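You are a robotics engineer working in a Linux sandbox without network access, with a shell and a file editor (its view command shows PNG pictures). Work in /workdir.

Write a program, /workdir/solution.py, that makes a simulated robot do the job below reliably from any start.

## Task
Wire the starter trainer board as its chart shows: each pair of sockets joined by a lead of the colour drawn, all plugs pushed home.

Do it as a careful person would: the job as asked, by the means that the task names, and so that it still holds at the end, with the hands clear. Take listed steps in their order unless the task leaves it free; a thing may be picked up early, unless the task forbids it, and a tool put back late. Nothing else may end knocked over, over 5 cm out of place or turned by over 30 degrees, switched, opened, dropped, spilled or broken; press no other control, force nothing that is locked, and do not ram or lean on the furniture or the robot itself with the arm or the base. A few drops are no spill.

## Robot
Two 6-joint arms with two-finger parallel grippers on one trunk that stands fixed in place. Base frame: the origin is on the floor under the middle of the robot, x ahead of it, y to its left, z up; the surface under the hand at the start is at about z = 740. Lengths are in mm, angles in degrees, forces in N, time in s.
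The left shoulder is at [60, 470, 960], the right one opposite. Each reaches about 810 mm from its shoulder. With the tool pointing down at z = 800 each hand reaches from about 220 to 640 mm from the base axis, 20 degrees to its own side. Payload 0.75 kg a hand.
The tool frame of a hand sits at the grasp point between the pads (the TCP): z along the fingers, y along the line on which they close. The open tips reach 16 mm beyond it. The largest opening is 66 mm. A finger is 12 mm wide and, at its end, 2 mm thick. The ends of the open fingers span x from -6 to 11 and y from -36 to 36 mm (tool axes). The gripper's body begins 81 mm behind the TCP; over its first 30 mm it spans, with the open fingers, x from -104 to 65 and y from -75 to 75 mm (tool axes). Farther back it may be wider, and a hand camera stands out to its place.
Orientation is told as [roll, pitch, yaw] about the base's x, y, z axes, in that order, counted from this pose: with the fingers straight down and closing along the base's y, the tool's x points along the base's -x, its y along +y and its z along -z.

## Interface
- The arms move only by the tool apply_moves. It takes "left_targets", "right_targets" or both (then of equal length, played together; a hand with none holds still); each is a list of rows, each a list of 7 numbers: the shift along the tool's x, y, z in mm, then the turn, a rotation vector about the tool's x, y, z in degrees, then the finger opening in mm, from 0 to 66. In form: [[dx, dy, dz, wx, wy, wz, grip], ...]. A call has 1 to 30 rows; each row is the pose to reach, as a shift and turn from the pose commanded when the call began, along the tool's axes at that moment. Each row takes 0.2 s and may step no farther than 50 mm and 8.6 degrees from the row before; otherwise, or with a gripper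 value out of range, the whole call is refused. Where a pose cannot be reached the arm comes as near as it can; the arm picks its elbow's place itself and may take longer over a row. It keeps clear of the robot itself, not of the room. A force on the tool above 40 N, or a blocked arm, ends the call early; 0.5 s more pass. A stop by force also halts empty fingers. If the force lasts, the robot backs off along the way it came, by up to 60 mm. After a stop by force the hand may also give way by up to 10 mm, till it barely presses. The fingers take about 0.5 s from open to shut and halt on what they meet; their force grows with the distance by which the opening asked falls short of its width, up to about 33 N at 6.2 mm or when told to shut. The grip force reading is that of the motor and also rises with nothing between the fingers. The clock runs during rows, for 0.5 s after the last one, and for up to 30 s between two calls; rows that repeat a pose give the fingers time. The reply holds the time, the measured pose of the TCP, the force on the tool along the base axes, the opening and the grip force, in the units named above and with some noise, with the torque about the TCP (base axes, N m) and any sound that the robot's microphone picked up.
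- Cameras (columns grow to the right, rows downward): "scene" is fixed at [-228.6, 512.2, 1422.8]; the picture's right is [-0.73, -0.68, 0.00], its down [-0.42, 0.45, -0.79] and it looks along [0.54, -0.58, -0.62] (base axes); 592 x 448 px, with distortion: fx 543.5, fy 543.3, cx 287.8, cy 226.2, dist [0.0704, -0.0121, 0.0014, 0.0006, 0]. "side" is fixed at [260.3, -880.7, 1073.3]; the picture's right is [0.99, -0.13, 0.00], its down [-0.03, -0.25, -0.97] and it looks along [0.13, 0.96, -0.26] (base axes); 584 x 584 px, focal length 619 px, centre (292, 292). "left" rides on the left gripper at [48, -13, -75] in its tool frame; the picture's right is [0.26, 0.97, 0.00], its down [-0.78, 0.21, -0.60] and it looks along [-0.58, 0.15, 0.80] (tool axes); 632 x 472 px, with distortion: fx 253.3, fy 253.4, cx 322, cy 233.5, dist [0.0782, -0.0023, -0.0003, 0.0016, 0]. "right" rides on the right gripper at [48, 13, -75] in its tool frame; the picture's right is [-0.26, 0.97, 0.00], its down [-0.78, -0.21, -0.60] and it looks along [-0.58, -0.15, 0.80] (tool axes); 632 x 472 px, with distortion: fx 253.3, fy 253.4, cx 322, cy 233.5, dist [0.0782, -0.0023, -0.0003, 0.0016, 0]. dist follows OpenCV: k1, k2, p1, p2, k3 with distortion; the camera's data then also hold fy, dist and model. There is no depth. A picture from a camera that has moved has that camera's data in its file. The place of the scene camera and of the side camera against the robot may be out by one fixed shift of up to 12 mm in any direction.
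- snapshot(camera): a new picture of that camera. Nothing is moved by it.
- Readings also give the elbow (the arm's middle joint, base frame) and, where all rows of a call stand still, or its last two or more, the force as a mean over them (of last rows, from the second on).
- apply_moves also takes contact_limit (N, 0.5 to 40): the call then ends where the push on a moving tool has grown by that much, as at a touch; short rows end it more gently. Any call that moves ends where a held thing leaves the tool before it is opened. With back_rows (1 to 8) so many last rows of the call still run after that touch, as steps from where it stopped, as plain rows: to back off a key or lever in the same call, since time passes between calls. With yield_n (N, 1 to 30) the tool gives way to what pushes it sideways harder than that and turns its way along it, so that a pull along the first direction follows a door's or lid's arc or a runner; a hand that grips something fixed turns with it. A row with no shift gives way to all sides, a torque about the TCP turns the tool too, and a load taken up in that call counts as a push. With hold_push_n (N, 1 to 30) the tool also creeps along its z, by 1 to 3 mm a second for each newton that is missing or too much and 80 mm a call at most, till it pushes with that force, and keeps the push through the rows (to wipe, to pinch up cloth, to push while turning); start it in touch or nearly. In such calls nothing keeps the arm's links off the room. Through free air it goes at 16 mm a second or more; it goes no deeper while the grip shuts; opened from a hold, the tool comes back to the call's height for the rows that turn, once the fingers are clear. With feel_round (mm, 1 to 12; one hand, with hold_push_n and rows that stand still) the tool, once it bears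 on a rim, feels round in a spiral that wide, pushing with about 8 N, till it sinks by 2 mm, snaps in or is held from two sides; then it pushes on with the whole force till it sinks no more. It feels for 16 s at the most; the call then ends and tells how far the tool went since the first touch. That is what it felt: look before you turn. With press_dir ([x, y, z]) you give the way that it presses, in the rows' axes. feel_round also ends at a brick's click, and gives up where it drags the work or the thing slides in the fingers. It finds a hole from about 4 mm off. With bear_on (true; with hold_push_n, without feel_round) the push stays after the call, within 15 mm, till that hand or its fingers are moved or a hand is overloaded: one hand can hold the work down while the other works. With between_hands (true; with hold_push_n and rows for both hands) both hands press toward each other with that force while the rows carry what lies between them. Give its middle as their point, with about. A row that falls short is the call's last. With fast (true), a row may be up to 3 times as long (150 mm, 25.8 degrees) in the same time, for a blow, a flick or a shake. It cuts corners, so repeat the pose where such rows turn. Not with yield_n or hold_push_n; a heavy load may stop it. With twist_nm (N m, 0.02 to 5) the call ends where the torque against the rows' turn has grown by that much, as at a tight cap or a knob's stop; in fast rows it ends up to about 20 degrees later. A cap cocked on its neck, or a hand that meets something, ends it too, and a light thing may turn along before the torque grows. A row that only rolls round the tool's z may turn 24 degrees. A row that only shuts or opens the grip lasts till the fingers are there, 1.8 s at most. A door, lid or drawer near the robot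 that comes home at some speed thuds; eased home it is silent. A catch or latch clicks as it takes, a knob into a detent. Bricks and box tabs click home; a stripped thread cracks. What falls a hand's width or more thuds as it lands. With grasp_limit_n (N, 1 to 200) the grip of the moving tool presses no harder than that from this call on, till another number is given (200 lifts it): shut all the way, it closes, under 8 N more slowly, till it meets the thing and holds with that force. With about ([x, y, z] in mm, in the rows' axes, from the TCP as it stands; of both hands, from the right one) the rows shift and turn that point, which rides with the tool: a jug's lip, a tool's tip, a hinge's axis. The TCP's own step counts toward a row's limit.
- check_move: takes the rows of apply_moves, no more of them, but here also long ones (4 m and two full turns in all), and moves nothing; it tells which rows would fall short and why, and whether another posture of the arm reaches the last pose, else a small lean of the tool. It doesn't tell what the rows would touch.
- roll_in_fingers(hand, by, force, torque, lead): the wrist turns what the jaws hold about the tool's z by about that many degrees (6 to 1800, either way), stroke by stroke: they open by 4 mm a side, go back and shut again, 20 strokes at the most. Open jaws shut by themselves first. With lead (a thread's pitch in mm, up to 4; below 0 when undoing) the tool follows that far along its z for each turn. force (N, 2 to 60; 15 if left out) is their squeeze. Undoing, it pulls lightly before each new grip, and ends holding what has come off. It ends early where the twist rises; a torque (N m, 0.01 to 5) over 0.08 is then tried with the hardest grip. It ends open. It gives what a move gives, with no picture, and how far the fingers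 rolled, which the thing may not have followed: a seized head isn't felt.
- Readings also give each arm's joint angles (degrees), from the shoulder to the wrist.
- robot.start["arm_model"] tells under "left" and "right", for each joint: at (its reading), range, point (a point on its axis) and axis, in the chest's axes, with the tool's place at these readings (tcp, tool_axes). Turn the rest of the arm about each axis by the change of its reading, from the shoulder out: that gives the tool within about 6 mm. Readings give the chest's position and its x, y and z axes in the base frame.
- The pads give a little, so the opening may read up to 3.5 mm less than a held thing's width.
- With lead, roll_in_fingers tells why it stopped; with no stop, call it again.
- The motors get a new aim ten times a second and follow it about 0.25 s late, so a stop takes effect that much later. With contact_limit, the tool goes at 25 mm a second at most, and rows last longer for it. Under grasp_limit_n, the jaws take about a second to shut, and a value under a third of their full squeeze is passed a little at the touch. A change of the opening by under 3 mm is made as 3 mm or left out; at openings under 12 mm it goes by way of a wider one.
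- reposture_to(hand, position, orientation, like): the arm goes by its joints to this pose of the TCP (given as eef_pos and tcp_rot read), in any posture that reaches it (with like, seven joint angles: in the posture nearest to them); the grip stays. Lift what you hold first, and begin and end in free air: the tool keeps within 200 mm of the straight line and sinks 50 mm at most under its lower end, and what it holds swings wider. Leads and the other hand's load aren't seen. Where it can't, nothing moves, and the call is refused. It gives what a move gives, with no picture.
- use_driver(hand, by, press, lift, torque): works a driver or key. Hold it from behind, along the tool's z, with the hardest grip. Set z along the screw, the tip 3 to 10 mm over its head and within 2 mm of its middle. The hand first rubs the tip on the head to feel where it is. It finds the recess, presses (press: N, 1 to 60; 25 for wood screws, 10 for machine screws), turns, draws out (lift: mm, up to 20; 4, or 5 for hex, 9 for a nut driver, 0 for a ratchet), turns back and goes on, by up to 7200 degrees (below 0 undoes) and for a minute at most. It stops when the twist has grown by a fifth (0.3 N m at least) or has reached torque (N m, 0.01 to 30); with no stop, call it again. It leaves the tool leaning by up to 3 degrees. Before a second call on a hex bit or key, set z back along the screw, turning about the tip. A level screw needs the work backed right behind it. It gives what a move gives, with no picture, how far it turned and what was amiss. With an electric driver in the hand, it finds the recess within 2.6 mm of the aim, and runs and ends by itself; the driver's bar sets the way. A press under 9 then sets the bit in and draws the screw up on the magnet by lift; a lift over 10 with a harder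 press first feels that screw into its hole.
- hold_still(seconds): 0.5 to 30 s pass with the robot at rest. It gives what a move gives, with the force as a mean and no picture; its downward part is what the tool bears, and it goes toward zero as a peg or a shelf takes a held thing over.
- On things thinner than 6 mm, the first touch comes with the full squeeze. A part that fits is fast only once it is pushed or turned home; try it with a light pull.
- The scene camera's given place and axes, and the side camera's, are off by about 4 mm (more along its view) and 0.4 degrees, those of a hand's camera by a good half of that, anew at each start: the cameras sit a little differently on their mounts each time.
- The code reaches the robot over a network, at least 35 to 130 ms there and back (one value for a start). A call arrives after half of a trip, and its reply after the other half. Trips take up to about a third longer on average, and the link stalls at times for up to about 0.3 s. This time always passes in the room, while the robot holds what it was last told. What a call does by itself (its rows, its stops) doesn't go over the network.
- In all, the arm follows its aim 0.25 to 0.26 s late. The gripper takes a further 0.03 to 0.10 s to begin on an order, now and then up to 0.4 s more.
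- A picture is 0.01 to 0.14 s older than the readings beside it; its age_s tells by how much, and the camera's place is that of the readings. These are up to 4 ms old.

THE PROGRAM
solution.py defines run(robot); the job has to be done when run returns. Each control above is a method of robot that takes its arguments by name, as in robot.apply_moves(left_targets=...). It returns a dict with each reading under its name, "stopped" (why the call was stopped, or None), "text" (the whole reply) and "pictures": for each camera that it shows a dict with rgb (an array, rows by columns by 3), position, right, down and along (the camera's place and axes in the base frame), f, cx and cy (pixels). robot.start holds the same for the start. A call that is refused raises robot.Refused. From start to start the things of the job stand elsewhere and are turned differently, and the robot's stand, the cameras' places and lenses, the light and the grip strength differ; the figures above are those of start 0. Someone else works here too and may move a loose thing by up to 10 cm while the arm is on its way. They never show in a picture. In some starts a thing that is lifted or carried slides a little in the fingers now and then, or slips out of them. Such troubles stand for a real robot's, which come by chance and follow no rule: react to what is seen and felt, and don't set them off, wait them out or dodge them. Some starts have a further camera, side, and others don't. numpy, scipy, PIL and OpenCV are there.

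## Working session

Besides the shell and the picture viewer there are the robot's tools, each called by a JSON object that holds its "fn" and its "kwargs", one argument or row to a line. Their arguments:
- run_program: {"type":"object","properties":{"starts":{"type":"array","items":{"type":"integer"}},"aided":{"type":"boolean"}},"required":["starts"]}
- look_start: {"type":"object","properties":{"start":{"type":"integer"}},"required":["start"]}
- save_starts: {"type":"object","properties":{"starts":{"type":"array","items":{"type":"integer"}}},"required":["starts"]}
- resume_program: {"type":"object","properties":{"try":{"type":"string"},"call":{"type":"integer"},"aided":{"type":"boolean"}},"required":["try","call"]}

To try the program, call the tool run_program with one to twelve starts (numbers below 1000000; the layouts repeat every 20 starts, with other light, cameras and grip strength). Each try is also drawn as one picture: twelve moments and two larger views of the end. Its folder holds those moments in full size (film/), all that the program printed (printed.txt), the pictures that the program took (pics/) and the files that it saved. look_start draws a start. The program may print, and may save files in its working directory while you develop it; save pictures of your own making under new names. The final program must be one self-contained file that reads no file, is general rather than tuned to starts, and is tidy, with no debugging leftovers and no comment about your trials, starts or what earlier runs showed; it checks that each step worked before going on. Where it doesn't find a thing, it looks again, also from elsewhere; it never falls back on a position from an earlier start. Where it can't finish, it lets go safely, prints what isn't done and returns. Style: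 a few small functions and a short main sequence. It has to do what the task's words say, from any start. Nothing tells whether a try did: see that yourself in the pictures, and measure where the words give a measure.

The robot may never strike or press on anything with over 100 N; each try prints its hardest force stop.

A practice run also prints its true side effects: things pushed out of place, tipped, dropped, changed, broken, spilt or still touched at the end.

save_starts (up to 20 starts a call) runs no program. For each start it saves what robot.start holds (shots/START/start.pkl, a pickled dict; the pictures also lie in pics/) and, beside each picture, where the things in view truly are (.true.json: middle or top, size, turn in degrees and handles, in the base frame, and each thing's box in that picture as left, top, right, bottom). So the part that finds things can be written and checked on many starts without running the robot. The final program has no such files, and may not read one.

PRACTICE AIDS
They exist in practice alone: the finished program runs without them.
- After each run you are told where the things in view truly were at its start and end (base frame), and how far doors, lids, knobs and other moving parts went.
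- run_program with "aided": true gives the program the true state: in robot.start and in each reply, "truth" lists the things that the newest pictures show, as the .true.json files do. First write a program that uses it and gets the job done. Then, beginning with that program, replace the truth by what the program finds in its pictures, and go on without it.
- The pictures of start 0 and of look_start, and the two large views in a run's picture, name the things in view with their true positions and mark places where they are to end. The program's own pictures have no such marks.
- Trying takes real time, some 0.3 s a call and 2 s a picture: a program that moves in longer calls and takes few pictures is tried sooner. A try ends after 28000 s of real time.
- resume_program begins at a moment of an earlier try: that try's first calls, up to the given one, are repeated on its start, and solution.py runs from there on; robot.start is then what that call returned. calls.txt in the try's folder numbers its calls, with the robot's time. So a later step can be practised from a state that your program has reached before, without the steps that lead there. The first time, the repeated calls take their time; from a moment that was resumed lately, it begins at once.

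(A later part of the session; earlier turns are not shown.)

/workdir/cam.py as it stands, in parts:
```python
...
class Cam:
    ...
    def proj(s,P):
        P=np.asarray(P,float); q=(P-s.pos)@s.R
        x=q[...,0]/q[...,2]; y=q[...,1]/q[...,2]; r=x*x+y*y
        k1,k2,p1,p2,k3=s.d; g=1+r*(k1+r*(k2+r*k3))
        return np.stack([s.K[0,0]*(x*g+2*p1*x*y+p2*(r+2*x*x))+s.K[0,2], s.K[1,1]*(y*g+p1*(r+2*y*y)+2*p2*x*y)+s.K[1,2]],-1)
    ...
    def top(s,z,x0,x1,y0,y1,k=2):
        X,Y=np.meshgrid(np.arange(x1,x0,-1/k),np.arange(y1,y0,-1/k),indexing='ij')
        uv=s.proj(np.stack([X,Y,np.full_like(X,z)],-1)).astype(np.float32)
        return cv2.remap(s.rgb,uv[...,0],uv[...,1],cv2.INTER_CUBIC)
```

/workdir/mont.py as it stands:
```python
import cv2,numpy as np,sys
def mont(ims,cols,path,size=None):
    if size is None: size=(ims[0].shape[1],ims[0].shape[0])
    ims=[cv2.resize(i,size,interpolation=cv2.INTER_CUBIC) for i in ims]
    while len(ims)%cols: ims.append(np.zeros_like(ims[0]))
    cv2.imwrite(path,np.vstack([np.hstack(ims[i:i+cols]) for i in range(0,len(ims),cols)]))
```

View /workdir/v/a.png

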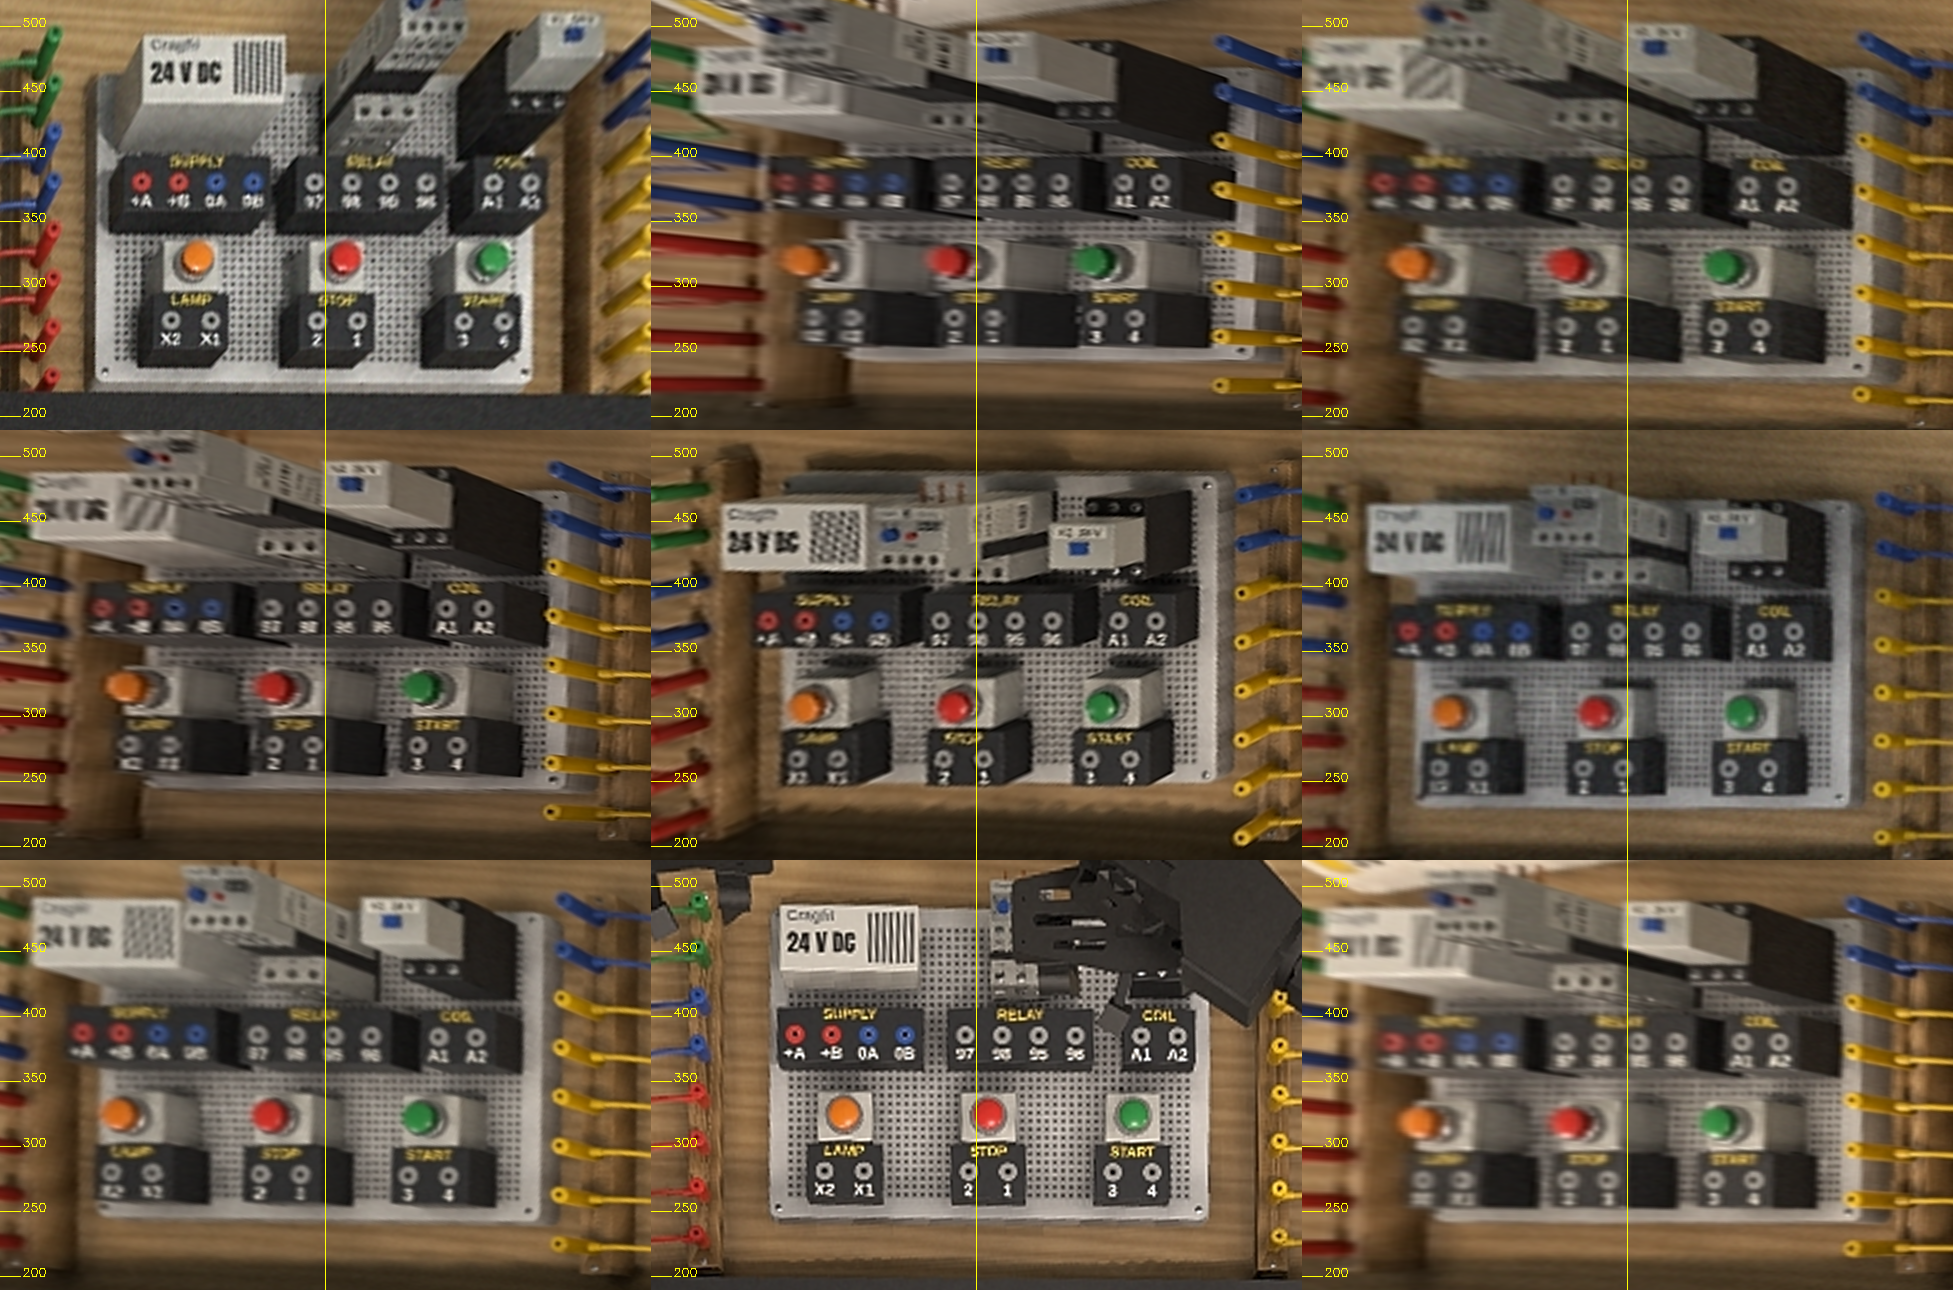

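```bash
cd /workdir; cat > solution.py <<'E'
import numpy as np, time, pickle
from scipy.spatial.transform import Rotation as Rot
R0=np.diag([-1.,1,-1])
def pose(r,h):
    return np.array(r[h+'_eef_pos']), Rot.from_euler('xyz',r[h+'_tcp_rot'],degrees=True).as_matrix()@R0
def run(robot):
    log=[]
    r=robot.start
    cmd={h:pose(r,h) for h in('left','right')}
    def go(h,p,rpy,grip=66,hold=2,pic=True):
        P,R=cmd[h]
        Rn=Rot.from_euler('xyz',rpy,degrees=True).as_matrix()@R0
        d=R.T@(np.array(p)-P); w=Rot.from_matrix(R.T@Rn).as_rotvec(degrees=True)
        n=int(max(1,np.ceil(np.linalg.norm(d)/30),np.ceil(np.linalg.norm(w)/8)))
        rows=[list(d*k/n)+list(w*k/n)+[grip] for k in range(1,n+1)]
        rows+=[rows[-1]]*hold
        r=robot.apply_moves(**{h+'_targets':rows})
        cmd[h]=(np.array(p,float),Rn)
        print(h,p,rpy,'->',r[h+'_eef_pos'],r[h+'_tcp_rot'],r[h+'_force'],r['stopped'],r['time_s'])
        e=dict(h=h,cmd=cmd[h],r=dict(r))
        if pic: e['pic']=robot.snapshot(camera=h)['pictures'][h]
        log.append(e)
        return r
    rng=np.random.default_rng(0)
    go('left',[300,330,1000],[0,0,0],pic=False)
    for h,s in(('right',-1),('left',1)):
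        go(h,[330,40*s,1000],[0,15,0])
        go(h,[330,40*s,950],[0,15,0])
        for yaw in (0,90,-90):
          go(h,[330,100*s,920],[0,0,yaw/2],pic=False)
          for k in range(8):
            p=[rng.uniform(270,380),s*rng.uniform(10,130),rng.uniform(870,900)]
            go(h,p,[0,0,yaw+rng.uniform(-10,10)])
          go(h,[330,100*s,920],[0,0,yaw/2],pic=False)
        p=np.array([320.,80*s,880])
        go(h,p,[0,0,0])
        for ax in range(3):
            for k in [2]*6+[-3]*8+[3]*4:
                p=p.copy(); p[ax]+=k
                go(h,p,[0,0,0],hold=1,pic=(ax==0))
        go(h,[300,330*s,1000],[0,0,0],pic=False)
    pickle.dump(log,open('log.pkl','wb'))
E
```

```text
(no output)
```

{"fn": "run_program", "kwargs": {
  "starts": [0]
}}

```text
start 0: the program ran to its end; ended at 227 s after 267 calls; force stops 0; side effects: none; picture: runs/003_start0/film.png
truly, at the start (base frame, mm): red patch lead middle [237.0, 323.0, 750.0]; red banana plug middle [219.0, 220.0, 769.0], turned 180.0 degrees; red banana plug middle [255.0, 220.0, 769.0], turned 180.0 degrees; red patch lead middle [309.0, 323.0, 750.0]; red banana plug middle [291.0, 220.0, 769.0], turned 180.0 degrees; red banana plug middle [327.0, 220.0, 769.0], turned 180.0 degrees; blue patch lead middle [381.0, 323.0, 750.0]; blue banana plug middle [363.0, 220.0, 769.0], turned 180.0 degrees; blue banana plug middle [399.0, 220.0, 769.0], turned 180.0 degrees; green patch lead middle [453.0, 323.0, 750.0]; green banana plug middle [435.0, 220.0, 769.0], turned 180.0 degrees; green banana plug middle [471.0, 220.0, 769.0], turned 180.0 degrees; yellow patch lead middle [237.0, -323.0, 750.0]; yellow banana plug middle [219.0, -220.0, 769.0], turned 0.0 degrees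; yellow banana plug middle [255.0, -220.0, 769.0], turned 0.0 degrees; yellow patch lead middle [309.0, -323.0, 750.0]
truly, at the end (base frame, mm): red patch lead middle [237.0, 323.0, 750.0]; red banana plug middle [219.0, 220.0, 769.0], turned 180.0 degrees; red banana plug middle [255.0, 220.0, 769.0], turned 180.0 degrees; red patch lead middle [309.0, 323.0, 750.0]; red banana plug middle [291.0, 220.0, 769.0], turned 180.0 degrees; red banana plug middle [327.0, 220.0, 769.0], turned 180.0 degrees; blue patch lead middle [381.0, 323.0, 750.0]; blue banana plug middle [363.0, 220.0, 769.0], turned 180.0 degrees; blue banana plug middle [399.0, 220.0, 769.0], turned 180.0 degrees; green patch lead middle [453.0, 323.0, 750.0]; green banana plug middle [435.0, 220.0, 769.0], turned 180.0 degrees; green banana plug middle [471.0, 220.0, 769.0], turned 180.0 degrees; yellow patch lead middle [237.0, -323.0, 750.0]; yellow banana plug middle [219.0, -220.0, 769.0], turned 0.0 degrees; yellow banana plug middle [255.0, -220.0, 769.0], turned 0.0 degrees; yellow patch lead middle [309.0, -323.0, 750.0]
 [321.3, 73.3, 882.7] [0.1, -0.4, 0.1] [-7.0, 11.9, -1.9] None 202.2
left [320.  68. 880.] [0, 0, 0] -> [320.6, 69.6, 882.8] [0.1, -0.4, 0.1] [-6.7, 11.5, -0.8] None 203.2
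left [320.  71. 880.] [0, 0, 0] -> [320.6, 69.6, 882.7] [0.1, -0.4, 0.1] [1.1, -3.4, 2.2] None 204.2
left [320.  74. 880.] [0, 0, 0] -> [320.5, 72.5, 879.8] [0.4, -0.2, 0.1] [3.9, -6.2, 2.5] None 205.1
left [320.  77. 880.] [0, 0, 0] -> [320.2, 76.0, 876.0] [0.8, 0.0, 0.1] [5.3, -8.9, 0.8] None 206.1
left [320.  80. 880.] [0, 0, 0] -> [319.9, 79.8, 872.5] [1.1, 0.3, 0.1] [6.4, -10.1, -0.4] None 207.0
left [320.  80. 882.] [0, 0, 0] -> [319.9, 79.9, 872.5] [1.1, 0.3, 0.1] [4.0, -7.1, -2.7] None 208.0
left [320.  80. 884.] [0, 0, 0] -> [319.5, 80.6, 872.7] [1.3, 0.4, 0.1] [2.7, -4.4, -3.4] None 208.9
left [320.  80. 886.] [0, 0, 0] -> [319.2, 81.2, 873.5] [1.4, 0.5, 0.2] [4.7, -7.1, -4.0] None 209.9
left [320.  80. 888.] [0, 0, 0] -> [318.9, 81.9, 874.2] [1.6, 0.6, 0.2] [2.3, -3.2, -5.5] None 210.8
left [320.  80. 890.] [0, 0, 0] -> [318.6, 82.5, 875.1] [1.7, 0.6, 0.2] [0.2, -2.2, -6.3] None 211.8
left [320.  80. 892.] [0, 0, 0] -> [318.6, 82.5, 877.0] [1.8, 0.7, 0.1] [-0.5, -0.2, -6.9] None 212.8
left [320.  80. 889.] [0, 0, 0] -> [318.7, 82.4, 877.4] [1.7, 0.6, 0.1] [4.2, -6.7, -2.7] None 213.7
left [320.  80. 886.] [0, 0, 0] -> [319.4, 81.4, 877.6] [1.4, 0.4, 0.1] [5.4, -8.7, -0.6] None 214.6
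left [320.  80. 883.] [0, 0, 0] -> [320.1, 80.7, 876.4] [1.0, 0.2, 0.1] [5.9, -9.8, -0.1] None 215.6
left [320.  80. 880.] [0, 0, 0] -> [319.9, 80.9, 874.9] [0.9, 0.1, 0.1] [5.8, -10.3, 0.7] None 216.6
left [320.  80. 877.] [0, 0, 0] -> [320.1, 80.2, 874.2] [0.6, -0.1, 0.1] [4.3, -6.9, 0.6] None 217.5
left [320.  80. 874.] [0, 0, 0] -> [321.0, 79.5, 874.0] [0.3, -0.3, 0.1] [2.6, -6.6, 2.0] None 218.4
left [320.  80. 871.] [0, 0, 0] -> [321.4, 78.8, 873.4] [0.0, -0.5, 0.1] [2.9, -5.3, 2.9] None 219.4
left [320.  80. 868.] [0, 0, 0] -> [322.0, 78.3, 872.8] [-0.2, -0.6, 0.1] [2.1, -4.3, 3.4] None 220.4
left [320.  80. 871.] [0, 0, 0] -> [321.6, 79.0, 872.3] [0.0, -0.5, 0.1] [-2.7, 2.2, -0.5] None 221.3
left [320.  80. 874.] [0, 0, 0] -> [320.8, 80.1, 872.4] [0.3, -0.3, 0.2] [-2.7, 1.4, -1.0] None 222.3
left [320.  80. 877.] [0, 0, 0] -> [320.2, 81.1, 872.5] [0.6, -0.1, 0.2] [-2.5, 2.6, -3.2] None 223.2
left [320.  80. 880.] [0, 0, 0] -> [319.8, 82.2, 872.5] [1.0, 0.1, 0.2] [-2.2, 2.3, -3.6] None 224.2
left [300, 330, 1000] [0, 0, 0] -> [303.9, 328.1, 997.1] [0.0, 0.0, 0.1] [8.2, -6.3, 1.1] None 227.1
```

```bash
cd /workdir; cat > kin.py <<'E'
import numpy as np
from scipy.spatial.transform import Rotation as Rot
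R0=np.diag([-1.,1,-1])
IDX=[0,1,3,4,5,6]
def rv(w): return Rot.from_rotvec(w).as_matrix()
def pose(r,h):
    return np.array(r[h+'_eef_pos']), Rot.from_euler('xyz',r[h+'_tcp_rot'],degrees=True).as_matrix()@R0
class Chain:
    def __init__(s,st,h):
        m=st['arm_model'][h]; c=np.array(st['chest position'])
        s.q0=np.radians(np.array(m['at'])[IDX]); s.pt=np.array(m['point'])[IDX]+c
        s.ax=np.array(m['axis'])[IDX]; s.ax/=np.linalg.norm(s.ax,axis=1)[:,None]
        s.p=np.array(m['tcp'])+c; U,_,V=np.linalg.svd(np.array(m['tool_axes']).T); s.R=U@V
    def fk(s,q):
        R=np.eye(3); t=np.zeros(3); A=[];P=[]
        for i in range(6):
            A.append(R@s.ax[i]); P.append(R@s.pt[i]+t)
            Ri=rv(s.ax[i]*(q[i]-s.q0[i])); t=t+R@(s.pt[i]-Ri@s.pt[i]); R=R@Ri
        p=R@s.p+t; A=np.array(A);P=np.array(P)
        return p,R@s.R,np.vstack([np.cross(A,p-P).T,A.T])
    def ik(s,p,R,q):
        q=np.array(q,float)
        for _ in range(20):
            a,B,J=s.fk(q); e=np.r_[p-a,Rot.from_matrix(R@B.T).as_rotvec()]
            d=np.linalg.solve(J,e); q+=d*min(1,.3/np.abs(d).max()) if np.abs(d).max()>0 else 0
            if np.abs(d).max()<1e-7: break
        return q
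E
cat > t2.py <<'E'
from kin import *
import pickle
np.set_printoptions(precision=2,suppress=True,linewidth=200)
st=pickle.load(open('shots/0/start.pkl','rb'))
L=pickle.load(open('runs/003_start0/log.pkl','rb'))
for h in('right','left'):
    ch=Chain(st,h); prev=None; E=[];T=[];FE=[]
    for e in L:
        if e['h']!=h: continue
        r=e['r']; q=np.radians(np.array(r[h+'_joint angles'])[IDX]); p,R=pose(r,h)
        a,B,J=ch.fk(q); FE.append(np.r_[a-p,Rot.from_matrix(B@R.T).as_rotvec(degrees=True)])
        qm=ch.ik(p,R,q); qc=ch.ik(*e['cmd'],q)
        tau=J.T@np.r_[np.array(r.get(h+'_mean force',r[h+'_force']))/1000,r[h+'_wrist_torque']]
        if prev is not None and h=='right': print(np.degrees(qm-prev),np.degrees(qc-qm),tau)
        prev=qm; E.append(np.degrees(qc-qm));T.append(tau)
    print(np.mean(FE,0),np.std(FE,0))
    E=np.array(E);T=np.array(T)
    for j in range(6):
        k=np.polyfit(E[:,j],T[:,j],1); print(j,k,np.std(T[:,j]-np.polyval(k,E[:,j])),np.percentile(E[:,j],[2,15,85,98]))
E
python3 t2.py
```

```text
[ -0.03  -0.25  11.12  -0.08 -10.02  -2.08] [-0.01 -0.63  1.04  0.01 -0.6  -0.19] [-0.17 -1.3  -2.37  0.23 -1.43 -0.02]
[  0.53 -15.73  33.46 -11.93 -25.69  -0.55] [ 0.14 -1.37  0.09 -0.11  0.08  0.48] [-0.39 -0.11 -3.46 -0.09 -2.31 -0.02]
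[  3.08  11.53 -12.7   -0.26  -0.22  12.87] [-0.04  0.48 -0.2   0.15 -0.11  0.18] [-0.31  1.03  3.62 -0.04  2.35 -0.01]
[ -7.13  -9.14  14.95   0.22  -4.42 -21.32] [-0.2  -1.07 -0.09 -0.08 -0.05 -0.06] [ 0.16 -0.07 -3.58  0.04 -2.37  0.02]
[ 2.28 -3.93  5.29  0.04 -1.28 16.86] [ 0.22 -1.28  0.09 -0.11 -0.11  0.32] [-0.13 -0.01 -3.54 -0.15 -2.3  -0.06]
[  4.34  20.3  -37.56  -0.15  15.38   1.11] [-0.03  0.72 -0.53  0.04  0.4  -0.14] [-0.19  1.54  3.86  0.04  2.74  0.02]
[ -3.65  -7.78  20.29  -0.02 -10.47  -8.75] [-0.33 -1.91  0.5   0.06 -0.03 -0.29] [ 0.17 -0.16 -3.8   0.09 -2.75  0.02]
[11.74 -2.07  1.59 -0.17  0.51  7.7 ] [ 0.02 -1.68 -0.12  0.23  0.33 -0.4 ] [-0.29  1.18 -1.6  -0.05 -1.95 -0.04]
[ -7.83  -0.01  -2.38  -0.02   2.35 -14.74] [-0.42 -1.26 -0.4   0.24  0.24 -0.59] [-0.07  2.27  1.66  0.09  0.08  0.05]
[-3.1  -3.27  7.32  0.14 -4.1   8.37] [-0.23 -1.6   0.32  0.11 -0.11 -0.05] [ 0.18 -0.24 -3.74  0.14 -2.54  0.01]
[ 0.27 -5.72  3.2   0.02  1.93 -1.13] [ 0.14 -1.27  0.08  0.09  0.39 -0.49] [-0.34  0.05 -3.39 -0.16 -2.77  0.02]
[ -0.    -0.06   0.06   0.01   0.23 -45.31] [ 0.15 -1.19 -0.01  0.04  0.19 -0.16] [-0.18  0.31 -2.84 -0.1  -2.04  0.02]
[  5.09  -1.36   9.1   -0.2   -7.51 -36.01] [ 0.14 -1.31  0.32  0.21 -0.26 -0.26] [-0.3  -0.14 -3.55 -0.02 -2.18  0.07]
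[-5.22 -0.55 -1.08  0.03  1.71 -6.24] [-0.3  -0.9  -0.95  0.17  0.52 -0.63] [ 0.15  2.33  1.35  0.14 -0.29  0.04]
[  3.41  10.33 -18.46  -0.07   6.21   3.41] [ 0.07  0.84 -0.7   0.25  0.46  0.14] [-0.24  1.15  3.59 -0.    2.23  0.03]
[-2.38 -9.18 20.54  0.12 -9.33 -8.08] [-0.24 -1.38  0.38  0.12 -0.43 -0.17] [ 0.11  0.14 -3.23  0.13 -2.11  0.08]
[ 4.05 -3.83  2.31 -0.01  0.8  11.85] [-0.01 -1.15  0.22  0.14  0.21 -0.06] [-0.16  0.33 -3.15 -0.07 -2.54 -0.01]
[ -2.34  23.68 -40.28  -0.12  15.3   -0.86] [-0.4   0.75 -0.85  0.27  0.68 -0.16] [0.32 1.48 3.98 0.21 2.82 0.01]
[ -1.55 -17.81  34.72   0.12 -14.94   0.47] [-0.23 -1.25  0.02  0.15 -0.16 -0.04] [ 0.16  0.2  -3.18  0.08 -2.11 -0.  ]
[  4.91   9.   -17.27  -0.02   6.55  -4.91] [ 0.05  0.58 -0.52  0.16  0.26 -0.51] [-0.16  0.92  3.49  0.06  2.17  0.05]
[ -5.54 -10.24  10.44  -0.06   1.19  40.38] [-0.28 -1.23 -0.04  0.25  0.22 -0.16] [ 0.2   0.06 -3.41  0.07 -2.48 -0.03]
[-0.09 -0.11  0.12  0.03 -0.06 89.81] [-0.2  -1.16 -0.09  0.26  0.2   0.01] [ 0.13  0.87 -1.29  0.06 -1.37 -0.02]
[ 3.14 -0.08  5.82 -0.04 -7.58 39.38] [ 0.16  0.72  0.23  0.28 -0.18  0.3 ] [-0.21 -1.49 -1.35 -0.23 -0.1  -0.06]
[  3.51  10.89 -20.69   0.01  10.23   4.06] [ 0.07  0.56 -0.21  0.26 -0.02 -0.04] [-0.31  1.22  3.72 -0.02  2.3   0.02]
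[ -7.24 -12.62  25.02   0.14 -11.06   2.44] [-0.27 -1.54  0.49  0.13  0.02 -0.04] [ 0.23  0.07 -3.26  0.08 -2.09 -0.  ]
[-2.41 -0.07 -2.29  0.12  2.48 -2.97] [-0.3  -1.11 -0.62  0.01  0.59 -0.21] [ 0.14  2.35  1.33 -0.03 -0.32 -0.05]
[  2.53   9.46 -16.27  -0.03   5.11  -3.17] [ 0.18  0.68 -0.59  0.04  0.48 -0.55] [-0.26  0.94  3.49 -0.01  2.12  0.07]
[ 1.71 -6.62 12.94 -0.06 -4.47 -1.46] [ 0.2  -1.4   0.08  0.1   0.04 -0.29] [-0.13 -0.   -3.3   0.04 -2.17  0.04]
[ 3.62 -3.63  4.2  -0.02 -0.63  2.63] [ 0.21 -1.27  0.17  0.12 -0.11 -0.  ] [-0.35  0.05 -3.37 -0.09 -2.23 -0.02]
[ 0.28 -3.57  4.93  0.01 -1.36  0.28] [ 0.1  -1.16  0.28  0.12 -0.34  0.09] [-0.33  0.14 -3.26 -0.05 -2.09  0.01]
[ -5.2    4.57 -13.64   0.07   7.49 -41.04] [-0.13  0.51 -0.1   0.07 -0.02 -0.15] [0.28 0.85 3.45 0.09 1.96 0.  ]
[  2.07   4.61  -0.    -0.    -4.82 -42.32] [ 0.22  0.61  0.28  0.06 -0.26 -0.4 ] [-0.13 -1.14 -0.28 -0.09  0.5  -0.03]
[ 0.04  0.19  0.01 -0.03  0.02 -0.15] [-0.02  0.63 -0.07  0.09 -0.14 -0.45] [ 0.   -0.02  1.78 -0.01  1.43  0.01]
[-0.07  0.04 -0.01  0.   -0.03 -0.27] [-0.16  0.79 -0.4   0.09  0.03 -0.39] [0.38 0.6  2.76 0.11 1.8  0.02]
[-0.24  0.31 -0.42 -0.03 -0.03 -0.23] [-0.12  0.68 -0.33  0.12  0.21 -0.36] [0.32 1.01 3.75 0.1  2.18 0.02]
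[-0.32  0.14 -0.34  0.06  0.12 -0.34] [-0.    0.74 -0.34  0.05  0.23 -0.22] [0.49 0.98 3.78 0.17 2.19 0.01]
[-0.06  0.26 -0.42 -0.06  0.24 -0.04] [-0.14  0.69 -0.27  0.11  0.14 -0.38] [ 0.25  0.65  3.35  0.06  2.07 -0.01]
[-0.12  0.15 -0.36  0.    0.21 -0.12] [-0.22  0.75 -0.26  0.11  0.08 -0.46] [ 0.54  0.97  3.61  0.16  2.06 -0.  ]
[-0.01  0.01 -0.02  0.    0.01 -0.01] [ 0.09  0.42  0.29  0.11 -0.15 -0.15] [-0.19 -0.25  0.61 -0.11  0.46 -0.02]
[0.09 0.05 0.2  0.06 0.03 0.07] [ 0.29  0.07  0.61  0.06 -0.4   0.07] [-0.14 -1.55 -2.02 -0.15 -0.61 -0.06]
[ 0.33  0.    0.74 -0.   -0.38  0.34] [ 0.26 -0.24  0.38  0.06 -0.23  0.04] [-0.27 -1.   -2.41 -0.14 -1.15 -0.04]
[ 0.4  -0.07  0.59  0.   -0.16  0.4 ] [ 0.16 -0.47  0.3   0.06 -0.28 -0.06] [-0.05 -0.83 -2.67 -0.05 -1.41 -0.03]
[ 0.32  0.1   0.31 -0.03 -0.19  0.33] [ 0.15 -0.87  0.5   0.09 -0.29 -0.09] [-0.28 -0.58 -2.72 -0.16 -1.52 -0.03]
[ 0.28 -0.09  0.56 -0.02 -0.24  0.29] [ 0.18 -1.07  0.43  0.11 -0.25 -0.06] [ 0.06 -0.51 -3.21 -0.03 -1.92 -0.03]
[ 0.27 -0.04  0.41 -0.02 -0.14  0.27] [ 0.22 -1.32  0.52  0.13 -0.31 -0.03] [-0.29  0.16 -3.29 -0.18 -2.3  -0.06]
[ 0.42 -0.21  0.77  0.08 -0.28  0.39] [ 0.11 -1.39  0.23  0.06 -0.23 -0.1 ] [-0.76 -0.15 -3.56 -0.33 -2.32 -0.03]
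[-0.05 -0.01 -0.03 -0.    0.04 -0.05] [-0.14 -1.1  -0.22  0.06 -0.07 -0.36] [ 0.6   1.8   0.64  0.27 -0.31  0.05]
[-0.35 -0.03 -0.27 -0.07  0.02 -0.32] [-0.1  -0.78 -0.44  0.13  0.11 -0.35] [0.29 2.15 1.99 0.07 0.43 0.  ]
[-0.22  0.   -0.6   0.05  0.15 -0.14] [-0.19 -0.49 -0.34  0.08  0.16 -0.52] [0.27 1.72 2.36 0.1  0.8  0.02]
[-0.37 -0.03 -0.51 -0.01  0.18 -0.37] [-0.12 -0.16 -0.34  0.09  0.19 -0.46] [0.15 1.82 2.77 0.08 1.02 0.05]
[ 0.05  0.03 -0.72 -0.03  0.19  0.06] [-0.03  0.11 -0.12  0.12  0.21 -0.38] [-0.13  1.41  3.08 -0.03  1.44  0.02]
[-0.04  0.01 -0.44  0.03  0.2  -0.05] [ 0.14  0.4  -0.2   0.09  0.22 -0.2 ] [ 0.13  0.93  3.24  0.03  1.79 -0.02]
[ 0.1   0.09 -0.55  0.03  0.23 -0.02] [ 0.17  0.61 -0.17  0.06  0.2  -0.05] [-0.06  0.53  3.34 -0.08  2.07 -0.04]
[ 0.2   0.3  -0.56 -0.06  0.34  0.22] [ 0.11  0.61 -0.13  0.13  0.08 -0.14] [ 0.04  0.95  3.71 -0.04  2.14 -0.07]
[ 0.1   0.24 -0.26 -0.    0.02  0.1 ] [ 0.14  0.67 -0.39  0.13  0.27 -0.1 ] [ 0.14  0.71  3.56 -0.01  2.13 -0.05]
[ 0.09  0.49 -0.82  0.09  0.38  0.05] [ 0.19  0.49 -0.1   0.04  0.11 -0.02] [ 0.19  1.6   4.01  0.07  2.13 -0.01]
[ 0.03 -0.07  0.22 -0.06 -0.07  0.05] [-0.03  0.1   0.47  0.1  -0.15 -0.27] [ 0.16 -1.4  -1.75  0.1  -0.58  0.05]
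[-0.07  0.06  0.68 -0.02 -0.16  0.03] [-0.16 -0.42  0.57  0.12 -0.32 -0.5 ] [-0.03 -1.1  -2.6  -0.02 -1.27  0.01]
[-0.18 -0.03  0.75  0.04 -0.23 -0.19] [-0.18 -0.84  0.59  0.08 -0.41 -0.51] [ 0.25 -0.29 -2.83  0.08 -1.77 -0.01]
[-0.24 -0.03  0.78 -0.03 -0.53 -0.23] [-0.14 -1.27  0.58  0.11 -0.2  -0.49] [ 0.28 -0.49 -3.33  0.13 -2.05  0.06]
[-0.26 -0.07  0.96  0.03 -0.4  -0.27] [-0.09 -1.64  0.37  0.09 -0.11 -0.42] [ 0.22 -0.42 -3.91  0.06 -2.5  -0.03]
[-0.14 -0.53  0.63 -0.01 -0.11 -0.23] [-0.16 -1.56  0.48  0.09 -0.31 -0.39] [ 0.08  0.43 -3.43 -0.03 -2.49 -0.03]
[-0.28 -0.43  0.78 -0.01 -0.35 -0.28] [-0.08 -1.57  0.45  0.1  -0.26 -0.32] [-0.37 -0.1  -3.74 -0.16 -2.49  0.02]
[-0.15 -0.38  0.77 -0.   -0.4  -0.15] [-0.15 -1.62  0.4   0.1  -0.16 -0.38] [ 0.35 -0.03 -3.96  0.13 -2.65  0.  ]
[-0.02 -0.07  0.07  0.06 -0.09 -0.05] [ 0.09 -1.12 -0.4   0.04  0.22 -0.12] [-0.46  1.46  0.09 -0.22 -0.55 -0.01]
[ 0.09  0.01 -0.82 -0.02  0.31  0.1 ] [ 0.21 -0.69 -0.32  0.07  0.21 -0.02] [ 0.19  2.07  2.76  0.01  0.9  -0.05]
[ 0.24  0.02 -0.8   0.01  0.41  0.24] [ 0.18 -0.27 -0.27  0.06  0.1  -0.05] [-0.02  1.9   2.72 -0.03  0.96 -0.01]
[ 0.22 -0.02 -0.83 -0.03  0.34  0.23] [ 0.16  0.19 -0.2   0.09  0.06 -0.07] [-0.16  1.32  3.06 -0.13  1.49 -0.04]
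[ 0.01 -0.05 -0.02  0.    0.07  0.01] [ 0.15  0.09 -0.33  0.09  0.3  -0.08] [-0.22  1.26  3.21 -0.1   1.58 -0.  ]
[ 0.02  0.06 -0.16  0.03  0.24  0.  ] [ 0.14 -0.12 -0.33  0.06  0.37 -0.09] [-0.62  1.36  2.82 -0.28  1.25 -0.03]
[ 0.02  0.04 -0.13 -0.03  0.31  0.03] [ 0.11 -0.31 -0.36  0.09  0.37 -0.12] [-0.37  2.07  3.22 -0.18  1.25 -0.01]
[-0.   -0.05 -0.17 -0.03  0.44  0.01] [ 0.12 -0.41 -0.35  0.12  0.24 -0.13] [-0.13  1.78  2.73 -0.06  1.01 -0.02]
[-0.02 -0.02 -0.21  0.09  0.29 -0.16] [ 0.14 -0.53 -0.32  0.03  0.27  0.03] [-0.15  1.71  2.31 -0.08  0.73 -0.06]
[ 0.1   0.   -0.35 -0.06  0.43  0.22] [ 0.04 -0.68 -0.13  0.09  0.15 -0.19] [-0.25  1.97  2.51 -0.17  0.78 -0.05]
[-0.01 -0.06  0.08  0.03 -0.24 -0.02] [ 0.05 -0.41  0.05  0.06 -0.08 -0.17] [-0.05  0.03 -0.32 -0.11 -0.08 -0.07]
[ 0.    0.03 -0.07 -0.   -0.32  0.  ] [ 0.05 -0.21  0.36  0.06 -0.23 -0.17] [-0.59 -0.76 -1.44 -0.26 -0.53 -0.03]
[ 0.03  0.02 -0.01 -0.06 -0.29  0.06] [ 0.02 -0.01  0.61  0.12 -0.41 -0.23] [-0.12 -1.71 -2.39 -0.02 -0.82  0.  ]
[-0.04 -0.06  0.4   0.09 -0.64 -0.07] [ 0.06  0.28  0.45  0.03 -0.23 -0.16] [-0.01 -1.68 -1.86 -0.03 -0.41 -0.07]
[ 0.04  0.1   0.27 -0.09 -0.42  0.07] [ 0.02  0.42  0.41  0.12 -0.27 -0.23] [-0.4  -0.93 -0.65 -0.19  0.11 -0.04]
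[-0.03 -0.01  0.28  0.06 -0.36 -0.06] [ 0.05  0.66  0.35  0.06 -0.37 -0.17] [ 0.16 -1.45 -1.59  0.04 -0.33 -0.02]
[ 0.03  0.23  0.03 -0.03 -0.4   0.04] [ 0.02  0.67  0.54  0.09 -0.43 -0.21] [ 0.69 -2.18 -1.67  0.27 -0.06  0.02]
[-0.04  0.11  0.5   0.06 -0.69 -0.06] [ 0.06  0.81  0.25  0.03 -0.2  -0.15] [-0.02 -1.7  -1.25 -0.02  0.01 -0.01]
[ 0.   -0.01  0.06 -0.   -0.05  0.  ] [ 0.06  0.57 -0.02  0.03  0.31 -0.15] [-0.63 -0.07  0.54 -0.31  0.27 -0.05]
[ 0.03  0.03 -0.06 -0.06  0.47  0.06] [ 0.03  0.3  -0.18  0.09  0.29 -0.21] [-0.55  0.42  1.25 -0.22  0.52 -0.01]
[ 0.    0.01 -0.04  0.03  0.53 -0.01] [ 0.03  0.05 -0.36  0.06  0.23 -0.2 ] [-0.34  1.66  3.05 -0.19  1.33 -0.05]
[-0.01 -0.03 -0.07  0.    0.46 -0.01] [ 0.03 -0.15 -0.52  0.06  0.22 -0.19] [ 0.25  1.71  2.49  0.09  0.9  -0.  ]
[-26.26 -41.37  30.91   0.32  10.1  -26.53] [ 0.22 -0.61 -0.04 -0.28  0.58  0.29] [ 0.2  -0.25 -3.    0.04 -2.13 -0.01]
[-0.12  0.17  0.08  0.02  0.   -0.  ] [0.29 0.26 0.32 0.06 0.05 0.05]
0 [-0.88 -0.03] 0.2501970170903546 [-0.35 -0.19  0.17  0.23]
1 [-0.01  0.41] 1.1090383362530165 [-1.65 -1.31  0.66  0.79]
2 [-5.1   0.06] 2.0331174954963127 [-0.74 -0.36  0.47  0.71]
3 [ 0.02 -0.02] 0.13139443054987024 [-0.11  0.04  0.15  0.27]
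4 [ 2.42 -0.19] 1.613938552435865 [-0.47 -0.28  0.29  0.58]
5 [-0.08 -0.02] 0.030829186436079986 [-0.56 -0.4  -0.02  0.3 ]
[-0.1   0.05  0.03 -0.01 -0.01  0.  ] [0.26 0.21 0.28 0.06 0.05 0.06]
0 [-0.77  0.02] 0.2550620074801498 [-0.29 -0.22  0.14  0.27]
1 [0.29 0.69] 1.2056742159215288 [-1.81 -1.58  0.46  0.59]
2 [-6.62  0.38] 1.703912206950043 [-0.63 -0.44  0.55  0.76]
3 [ 0.17 -0.03] 0.11476534390384303 [0.01 0.3  0.46 0.48]
4 [3.97 0.22] 1.7764242875033989 [-0.5  -0.37  0.1   0.36]
5 [-0.07 -0.01] 0.023516270548325648 [-0.63 -0.49  0.01  0.35]
```

```bash
cd /workdir; cat > ba.py <<'E'
from cam import *
from kin import *
from scipy.optimize import least_squares
from scipy import ndimage
import copy
np.set_printoptions(precision=2,suppress=True,linewidth=200)
NAMES='+A +B 0A 0B 97 98 95 96 A1 A2 X2 X1 2 1 3 4'.split()
S=np.array([[378,y,780.] for y in(148,120,92,64,18,-10,-38,-66,-117,-145)]+[[273,y,780] for y in(125,95,15,-15,-95,-125)])
def tmpl(k,ro=6,ri=2.3,n=9):
    g=np.arange(-n*k,n*k+1)/k; r=np.hypot(*np.meshgrid(g,g))
    t=np.clip((ro-r)*k+.5,0,1)*np.clip((r-ri)*k+.5,0,1)
    return cv2.GaussianBlur(t.astype(np.float32),(0,0),.5*k)
def rings(c,z=780,k=2,box=(200,460,-230,230)):
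    x0,x1,y0,y1=box
    T=c.top(z,*box,k).max(2).astype(np.float32); t=tmpl(k); m=cv2.matchTemplate(T,t,cv2.TM_CCOEFF_NORMED); h=t.shape[0]//2
    pk=np.argwhere((m==ndimage.maximum_filter(m,9))&(m>.7)); out=[]
    for i,j in pk:
        if min(i,j)<1 or i>m.shape[0]-2 or j>m.shape[1]-2: continue
        di=.5*(m[i-1,j]-m[i+1,j])/(m[i-1,j]-2*m[i,j]+m[i+1,j]); dj=.5*(m[i,j-1]-m[i,j+1])/(m[i,j-1]-2*m[i,j]+m[i,j+1])
        out.append([x1-(i+h+di)/k,y1-(j+h+dj)/k,z,m[i,j]])
    return np.array(out).reshape(-1,4)
def fitcam(c,P,uv,w=(.002,.02)):
    def mk(x):
        d=copy.copy(c); d.pos=c.pos+x[:3]; d.R=rv(np.radians(x[3:]))@c.R; return d
    f=lambda x: np.r_[(mk(x).proj(P)-uv).ravel(),x[:3]*w[0],x[3:]*w[1]]
    r=least_squares(f,np.zeros(6),loss='soft_l1',f_scale=.5); return mk(r.x),r.x,r.fun[:-6].reshape(-1,2)
def match(c,S,tol=7):
    D=rings(c); best=(0,)
    for d in D:
        for s in S:
            t=d[:2]-s[:2]
            if np.hypot(*t)>30: continue
            M=np.linalg.norm(D[None,:,:2]-t-S[:,None,:2],axis=2); sc=np.clip(1-M.min(1)/12,0,1).sum()
            if sc>best[0]: best=(sc,M)
    if best[0]<3: return None
    M=best[1]; i=np.where(M.min(1)<tol)[0]; 
    if len(i)<4: return None
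    c2,x,res=fitcam(c,S[i],c.proj(D[M.argmin(1)[i],:3]),(.05,.1))
    for _ in range(2):
        D=rings(c2); M=np.linalg.norm(D[None,:,:2]-S[:,None,:2],axis=2); i=np.where(M.min(1)<3)[0]
        if len(i)<4: return None
        uv=c2.proj(D[M.argmin(1)[i],:3]); c2,x,res=fitcam(c,S[i],uv)
    return c2,x,i,uv,res
if __name__=='__main__':
    L=pickle.load(open('runs/003_start0/log.pkl','rb'))
    O=[]
    for n,e in enumerate(L):
        if 'pic' not in e: continue
        c=Cam(e['pic']); m=match(c,S)
        if m is None: print(n,'none'); continue
        print(n,e['h'],e['r'][e['h']+'_eef_pos'],e['r'][e['h']+'_tcp_rot'],len(m[2]),m[1],np.abs(m[4]).max().round(2))
        O.append((n,c,)+m)
    pickle.dump(O,open('obs.pkl','wb'))
E
python3 ba.py
```

```text
1 right [331.2, -40.2, 1004.7] [0.1, 14.4, 0.1] 15 [ 1.02  7.43  7.52 -0.31  0.05 -5.23] 0.71
2 right [330.9, -38.8, 949.6] [-0.2, 15.1, -0.1] 14 [ 3.29  7.53  7.34 -0.35  0.42 -5.37] 2.34
4 right [339.8, -43.0, 874.5] [0.1, -0.2, -9.4] 9 [ 2.19  8.9   6.13  0.79 -0.03 -5.98] 0.73
5 right [356.7, -119.9, 879.2] [-0.8, 0.9, 4.7] 6 [ 1.27  8.39  6.64  0.6  -0.11 -6.01] 0.43
6 right [330.0, -124.2, 885.1] [-1.1, 0.7, -9.9] 8 [ 0.25  9.61  6.41  0.38 -0.68 -6.17] 1.55
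7 right [364.2, -14.0, 896.0] [0.5, -0.3, -6.6] 11 [ 2.45  8.42  6.06  0.85  0.22 -5.73] 0.47
8 right [362.6, -73.7, 864.8] [-1.2, 0.8, -1.5] 6 [ 2.1   7.94  6.08  0.75 -0.13 -5.9 ] 0.31
9 right [273.2, -26.9, 875.1] [-1.4, 0.5, 2.6] 11 [-0.66  7.17  4.96  1.19 -0.31 -5.71] 0.52
10 none
11 right [343.7, -87.7, 878.9] [-1.2, 0.7, -2.0] 9 [ 2.06  9.21  6.52  0.57  0.02 -6.04] 2.72
14 none
15 right [319.3, -119.4, 886.6] [0.6, 1.2, 86.9] 16 [-3.45  0.47  5.84  1.1   0.25 -5.86] 1.06
16 right [333.6, -50.2, 891.7] [-0.5, -0.4, 86.9] 10 [-5.33  1.6   5.69  1.04 -0.05 -5.82] 0.36
17 right [311.1, -117.1, 868.1] [0.8, 1.2, 92.6] 16 [-3.26 -0.25  5.64  1.09  0.29 -5.9 ] 1.12
18 none
19 right [363.8, -15.7, 882.9] [-0.5, -0.4, 83.3] 10 [-0.6   0.47  5.08  1.33  1.07 -5.46] 0.66
20 right [317.1, -106.7, 867.3] [0.5, 1.3, 81.3] 14 [-2.82  1.28  5.7   1.09  0.38 -5.9 ] 1.27
21 right [314.9, -35.1, 875.3] [-0.3, -0.2, 91.1] 12 [-3.69  0.85  5.49  1.12  0.41 -5.75] 0.76
24 none
25 none
26 none
27 none
28 right [354.4, -71.1, 888.8] [0.4, 0.4, -85.0] 7 [12.2   3.62  6.07  0.61  1.28 -5.71] 0.76
29 none
30 none
31 none
33 none
34 none
35 none
36 none
37 none
38 none
39 none
40 none
41 none
42 none
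43 none
44 none
45 none
46 none
47 none
48 none
49 none
50 none
51 none
89 left [332.1, 41.8, 1002.0] [0.1, 14.6, -0.1] 15 [-7.8  -4.17 -0.06 -1.04 -1.91  1.77] 0.57
90 left [330.7, 40.6, 946.8] [0.6, 15.1, 0.2] 13 [-5.94 -4.05 -0.09 -0.99 -1.74  1.83] 1.19
92 left [287.1, 127.9, 889.2] [1.1, 0.2, 6.3] 8 [-5.14 -4.01 -0.71 -1.4  -1.76  1.51] 1.83
93 left [323.6, 39.9, 896.1] [0.2, -0.4, 8.4] 12 [-5.2  -4.26 -0.5  -1.52 -1.77  1.52] 0.94
94 left [301.0, 77.9, 873.7] [1.4, 0.1, 8.4] 8 [-4.62 -5.36 -0.87 -1.13 -1.68  1.62] 0.73
95 left [277.0, 98.6, 880.2] [1.3, 0.5, -9.1] 9 [-4.89 -4.21 -1.09 -1.42 -1.55  1.55] 0.5
96 left [347.9, 13.5, 894.9] [0.1, -0.4, -0.1] 12 [-2.59 -4.07  0.22 -1.56 -1.09  1.54] 0.85
97 left [371.7, 18.1, 897.6] [0.2, -0.4, -8.8] 10 [ 1.49 -2.24  0.56 -1.8  -0.06  1.39] 0.5
98 left [309.4, 63.0, 886.8] [1.3, 0.5, 1.1] 10 [-5.45 -4.31 -0.68 -1.38 -1.8   1.53] 0.62
99 left [300.2, 41.5, 897.9] [0.0, -0.4, -5.2] 9 [-5.86 -3.63 -1.   -1.63 -1.79  1.5 ] 0.58
102 left [285.3, 48.3, 889.1] [-0.2, -0.4, 90.9] 7 [-4.78 -3.76  2.17 -1.67 -1.98  1.47] 0.63
103 left [358.1, 77.5, 881.8] [-0.4, 0.0, 88.2] 7 [ 1.06 -3.18  2.15 -1.7  -0.79  1.51] 0.67
104 left [357.8, 86.9, 884.0] [1.1, -1.5, 87.5] 6 [ 0.58 -3.43  2.21 -1.57 -0.92  1.49] 0.78
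105 left [332.4, 81.5, 884.5] [0.6, -1.2, 83.2] 7 [-1.25 -3.18  2.6  -1.75 -1.36  1.41] 0.7
106 left [314.6, 119.8, 862.1] [0.4, -1.1, 95.9] 5 [-2.43 -3.09  3.47 -1.74 -1.77  1.52] 0.89
107 left [316.5, 113.1, 868.6] [0.0, -0.4, 87.6] 5 [ 1.19 -4.4   2.66 -1.32 -0.63  1.69] 0.29
108 left [280.2, 93.2, 869.1] [0.2, -1.1, 93.9] 5 [-2.26 -2.66  3.07 -2.01 -1.45  1.34] 0.24
109 left [372.6, 25.9, 897.8] [-0.3, -0.2, 81.0] 9 [ 1.74 -4.05  1.69 -1.45 -0.52  1.55] 0.22
112 left [312.0, 64.9, 886.1] [0.2, 0.4, -80.3] 15 [-3.09 -2.02 -1.35 -1.5  -1.17  1.43] 1.65
113 left [353.7, 47.3, 879.4] [0.5, 0.0, -82.8] 9 [ 2.54 -1.3  -1.41 -1.8   0.33  1.42] 1.55
114 left [367.0, 70.8, 866.6] [-0.6, 1.4, -80.1] 10 [ 1.77 -1.17 -1.85 -1.71 -0.01  1.45] 1.43
115 left [304.9, 35.8, 879.7] [-0.5, 2.1, -83.8] 13 [-2.48 -1.61 -1.55 -1.63 -1.05  1.38] 1.06
116 left [343.3, 125.1, 887.1] [-0.6, 1.5, -85.0] 14 [-1.63 -2.63  0.78 -1.06 -1.09  1.57] 0.5
117 left [365.4, 41.4, 876.8] [0.5, -0.1, -86.3] 10 [ 2.11 -1.19 -1.71 -1.76  0.13  1.41] 1.38
118 left [350.0, 32.0, 880.7] [0.1, 0.3, -82.1] 10 [ 1.69 -0.8  -1.25 -1.9   0.1   1.3 ] 0.83
119 left [331.7, 81.4, 864.8] [-0.7, 1.5, -89.6] 14 [-1.75 -1.68 -1.23 -1.49 -1.02  1.43] 2.25
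121 left [321.2, 80.6, 884.5] [0.0, -0.5, 0.1] 9 [-5.26 -3.89 -0.68 -1.52 -1.88  1.54] 1.74
122 left [320.9, 80.6, 883.4] [0.1, -0.4, 0.1] 9 [-6.23 -3.29 -1.08 -1.71 -2.15  1.44] 2.43
123 left [321.5, 81.1, 882.1] [0.2, -0.3, 0.2] 8 [-1.24 -6.12  1.05 -0.96 -0.71  1.86] 0.81
124 left [324.5, 81.2, 881.5] [0.2, -0.3, 0.2] 8 [-1.51 -5.97  0.97 -0.97 -0.82  1.83] 0.66
125 left [326.5, 80.5, 882.1] [0.1, -0.4, 0.2] 8 [-2.24 -6.    0.78 -0.94 -1.    1.8 ] 0.61
126 left [329.5, 80.9, 881.9] [0.0, -0.4, 0.1] 8 [-2.27 -6.1   0.64 -0.91 -1.02  1.8 ] 0.57
127 left [330.9, 80.8, 882.5] [0.1, -0.4, 0.1] 9 [-2.2  -5.72  0.76 -0.98 -1.03  1.79] 1.04
128 left [331.0, 80.7, 882.5] [0.1, -0.4, 0.1] 9 [-2.16 -5.77  0.79 -0.96 -1.04  1.79] 1.05
129 left [329.4, 79.8, 882.2] [0.1, -0.4, 0.1] 8 [-2.4  -6.15  0.82 -0.89 -1.08  1.77] 0.61
130 left [326.0, 80.7, 879.4] [0.4, -0.2, 0.1] 8 [-2.04 -5.99  0.81 -0.95 -0.95  1.83] 0.63
131 left [322.4, 80.2, 877.6] [0.6, -0.1, 0.1] 8 [-1.26 -6.17  0.91 -1.   -0.71  1.86] 1.05
132 left [318.9, 80.6, 875.0] [0.8, 0.1, 0.1] 7 [-1.46 -6.45  1.05 -0.93 -0.78  1.83] 0.77
133 left [316.0, 81.4, 872.4] [1.1, 0.3, 0.1] 7 [-0.37 -6.78  1.88 -0.86 -0.37  1.98] 0.97
134 left [311.6, 81.6, 869.8] [1.4, 0.4, 0.1] 7 [-5.51 -3.18 -0.59 -1.73 -1.99  1.38] 0.31
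135 left [308.5, 81.6, 869.8] [1.5, 0.5, 0.2] 7 [-5.68 -3.03 -0.74 -1.84 -2.03  1.38] 0.37
136 left [308.9, 81.7, 869.9] [1.4, 0.5, 0.2] 7 [-5.67 -3.06 -0.73 -1.81 -2.03  1.38] 0.36
137 left [311.4, 83.2, 870.2] [1.4, 0.4, 0.1] 7 [-5.32 -3.05 -0.77 -1.7  -2.02  1.37] 0.32
138 left [315.2, 83.3, 872.3] [1.1, 0.3, 0.1] 7 [-0.34 -6.7   1.74 -0.86 -0.4   2.  ] 0.97
139 left [318.9, 81.7, 875.7] [0.7, 0.0, 0.1] 7 [-1.72 -6.18  0.87 -0.97 -0.85  1.81] 0.66/workdir/cam.py:21: RuntimeWarning: overflow encountered in cast
  uv=s.proj(np.stack([X,Y,np.full_like(X,z)],-1)).astype(np.float32)
```

```bash
cd /workdir; cat > ba2.py <<'E'
from ba import *
from mont import *
O=pickle.load(open('obs.pkl','rb'))
O=[o for o in O if len(o[4])>=8 and o[0]<121]
def f(x):
    P=S+x[:48].reshape(16,3); out=[]
    for k,o in enumerate(O):
        d=copy.copy(o[1]); y=x[48+6*k:54+6*k]; d.pos=d.pos+y[:3]; d.R=rv(np.radians(y[3:]))@d.R
        out.append((d.proj(P[o[4]])-o[5]).ravel())
    return np.concatenate(out+[x[:48]*.05])
r=least_squares(f,np.r_[np.zeros(48),np.concatenate([o[3] for o in O])],loss='soft_l1',f_scale=.3)
print(S+r.x[:48].reshape(16,3)); print(np.std(r.fun[:-48]))
L=pickle.load(open('runs/003_start0/log.pkl','rb'))
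ims=[L[n]['pic']['rgb'][:,:,::-1] for n in(33,14,24,15)]
mont(ims,2,'v/a.png')
cv2.imwrite('v/b.png',[o for o in O if o[0]==15][0][2].top(780,220,420,-180,180,4)[:,:,::-1])
E
python3 ba2.py
```

```text
[[ 377.91  148.52  779.88]
 [ 377.86  120.32  779.92]
 [ 377.79   92.14  780.01]
 [ 377.75   63.98  780.1 ]
 [ 377.74   17.85  780.06]
 [ 377.74  -10.22  780.05]
 [ 377.68  -38.31  780.07]
 [ 377.69  -66.37  779.99]
 [ 377.64 -116.61  779.98]
 [ 377.62 -144.6   779.93]
 [ 273.46  125.5   779.92]
 [ 273.43   95.27  780.07]
 [ 273.45   14.85  780.02]
 [ 273.44  -15.22  780.11]
 [ 273.45  -95.52  779.94]
 [ 273.35 -125.57  779.94]]
0.198000732755676
```

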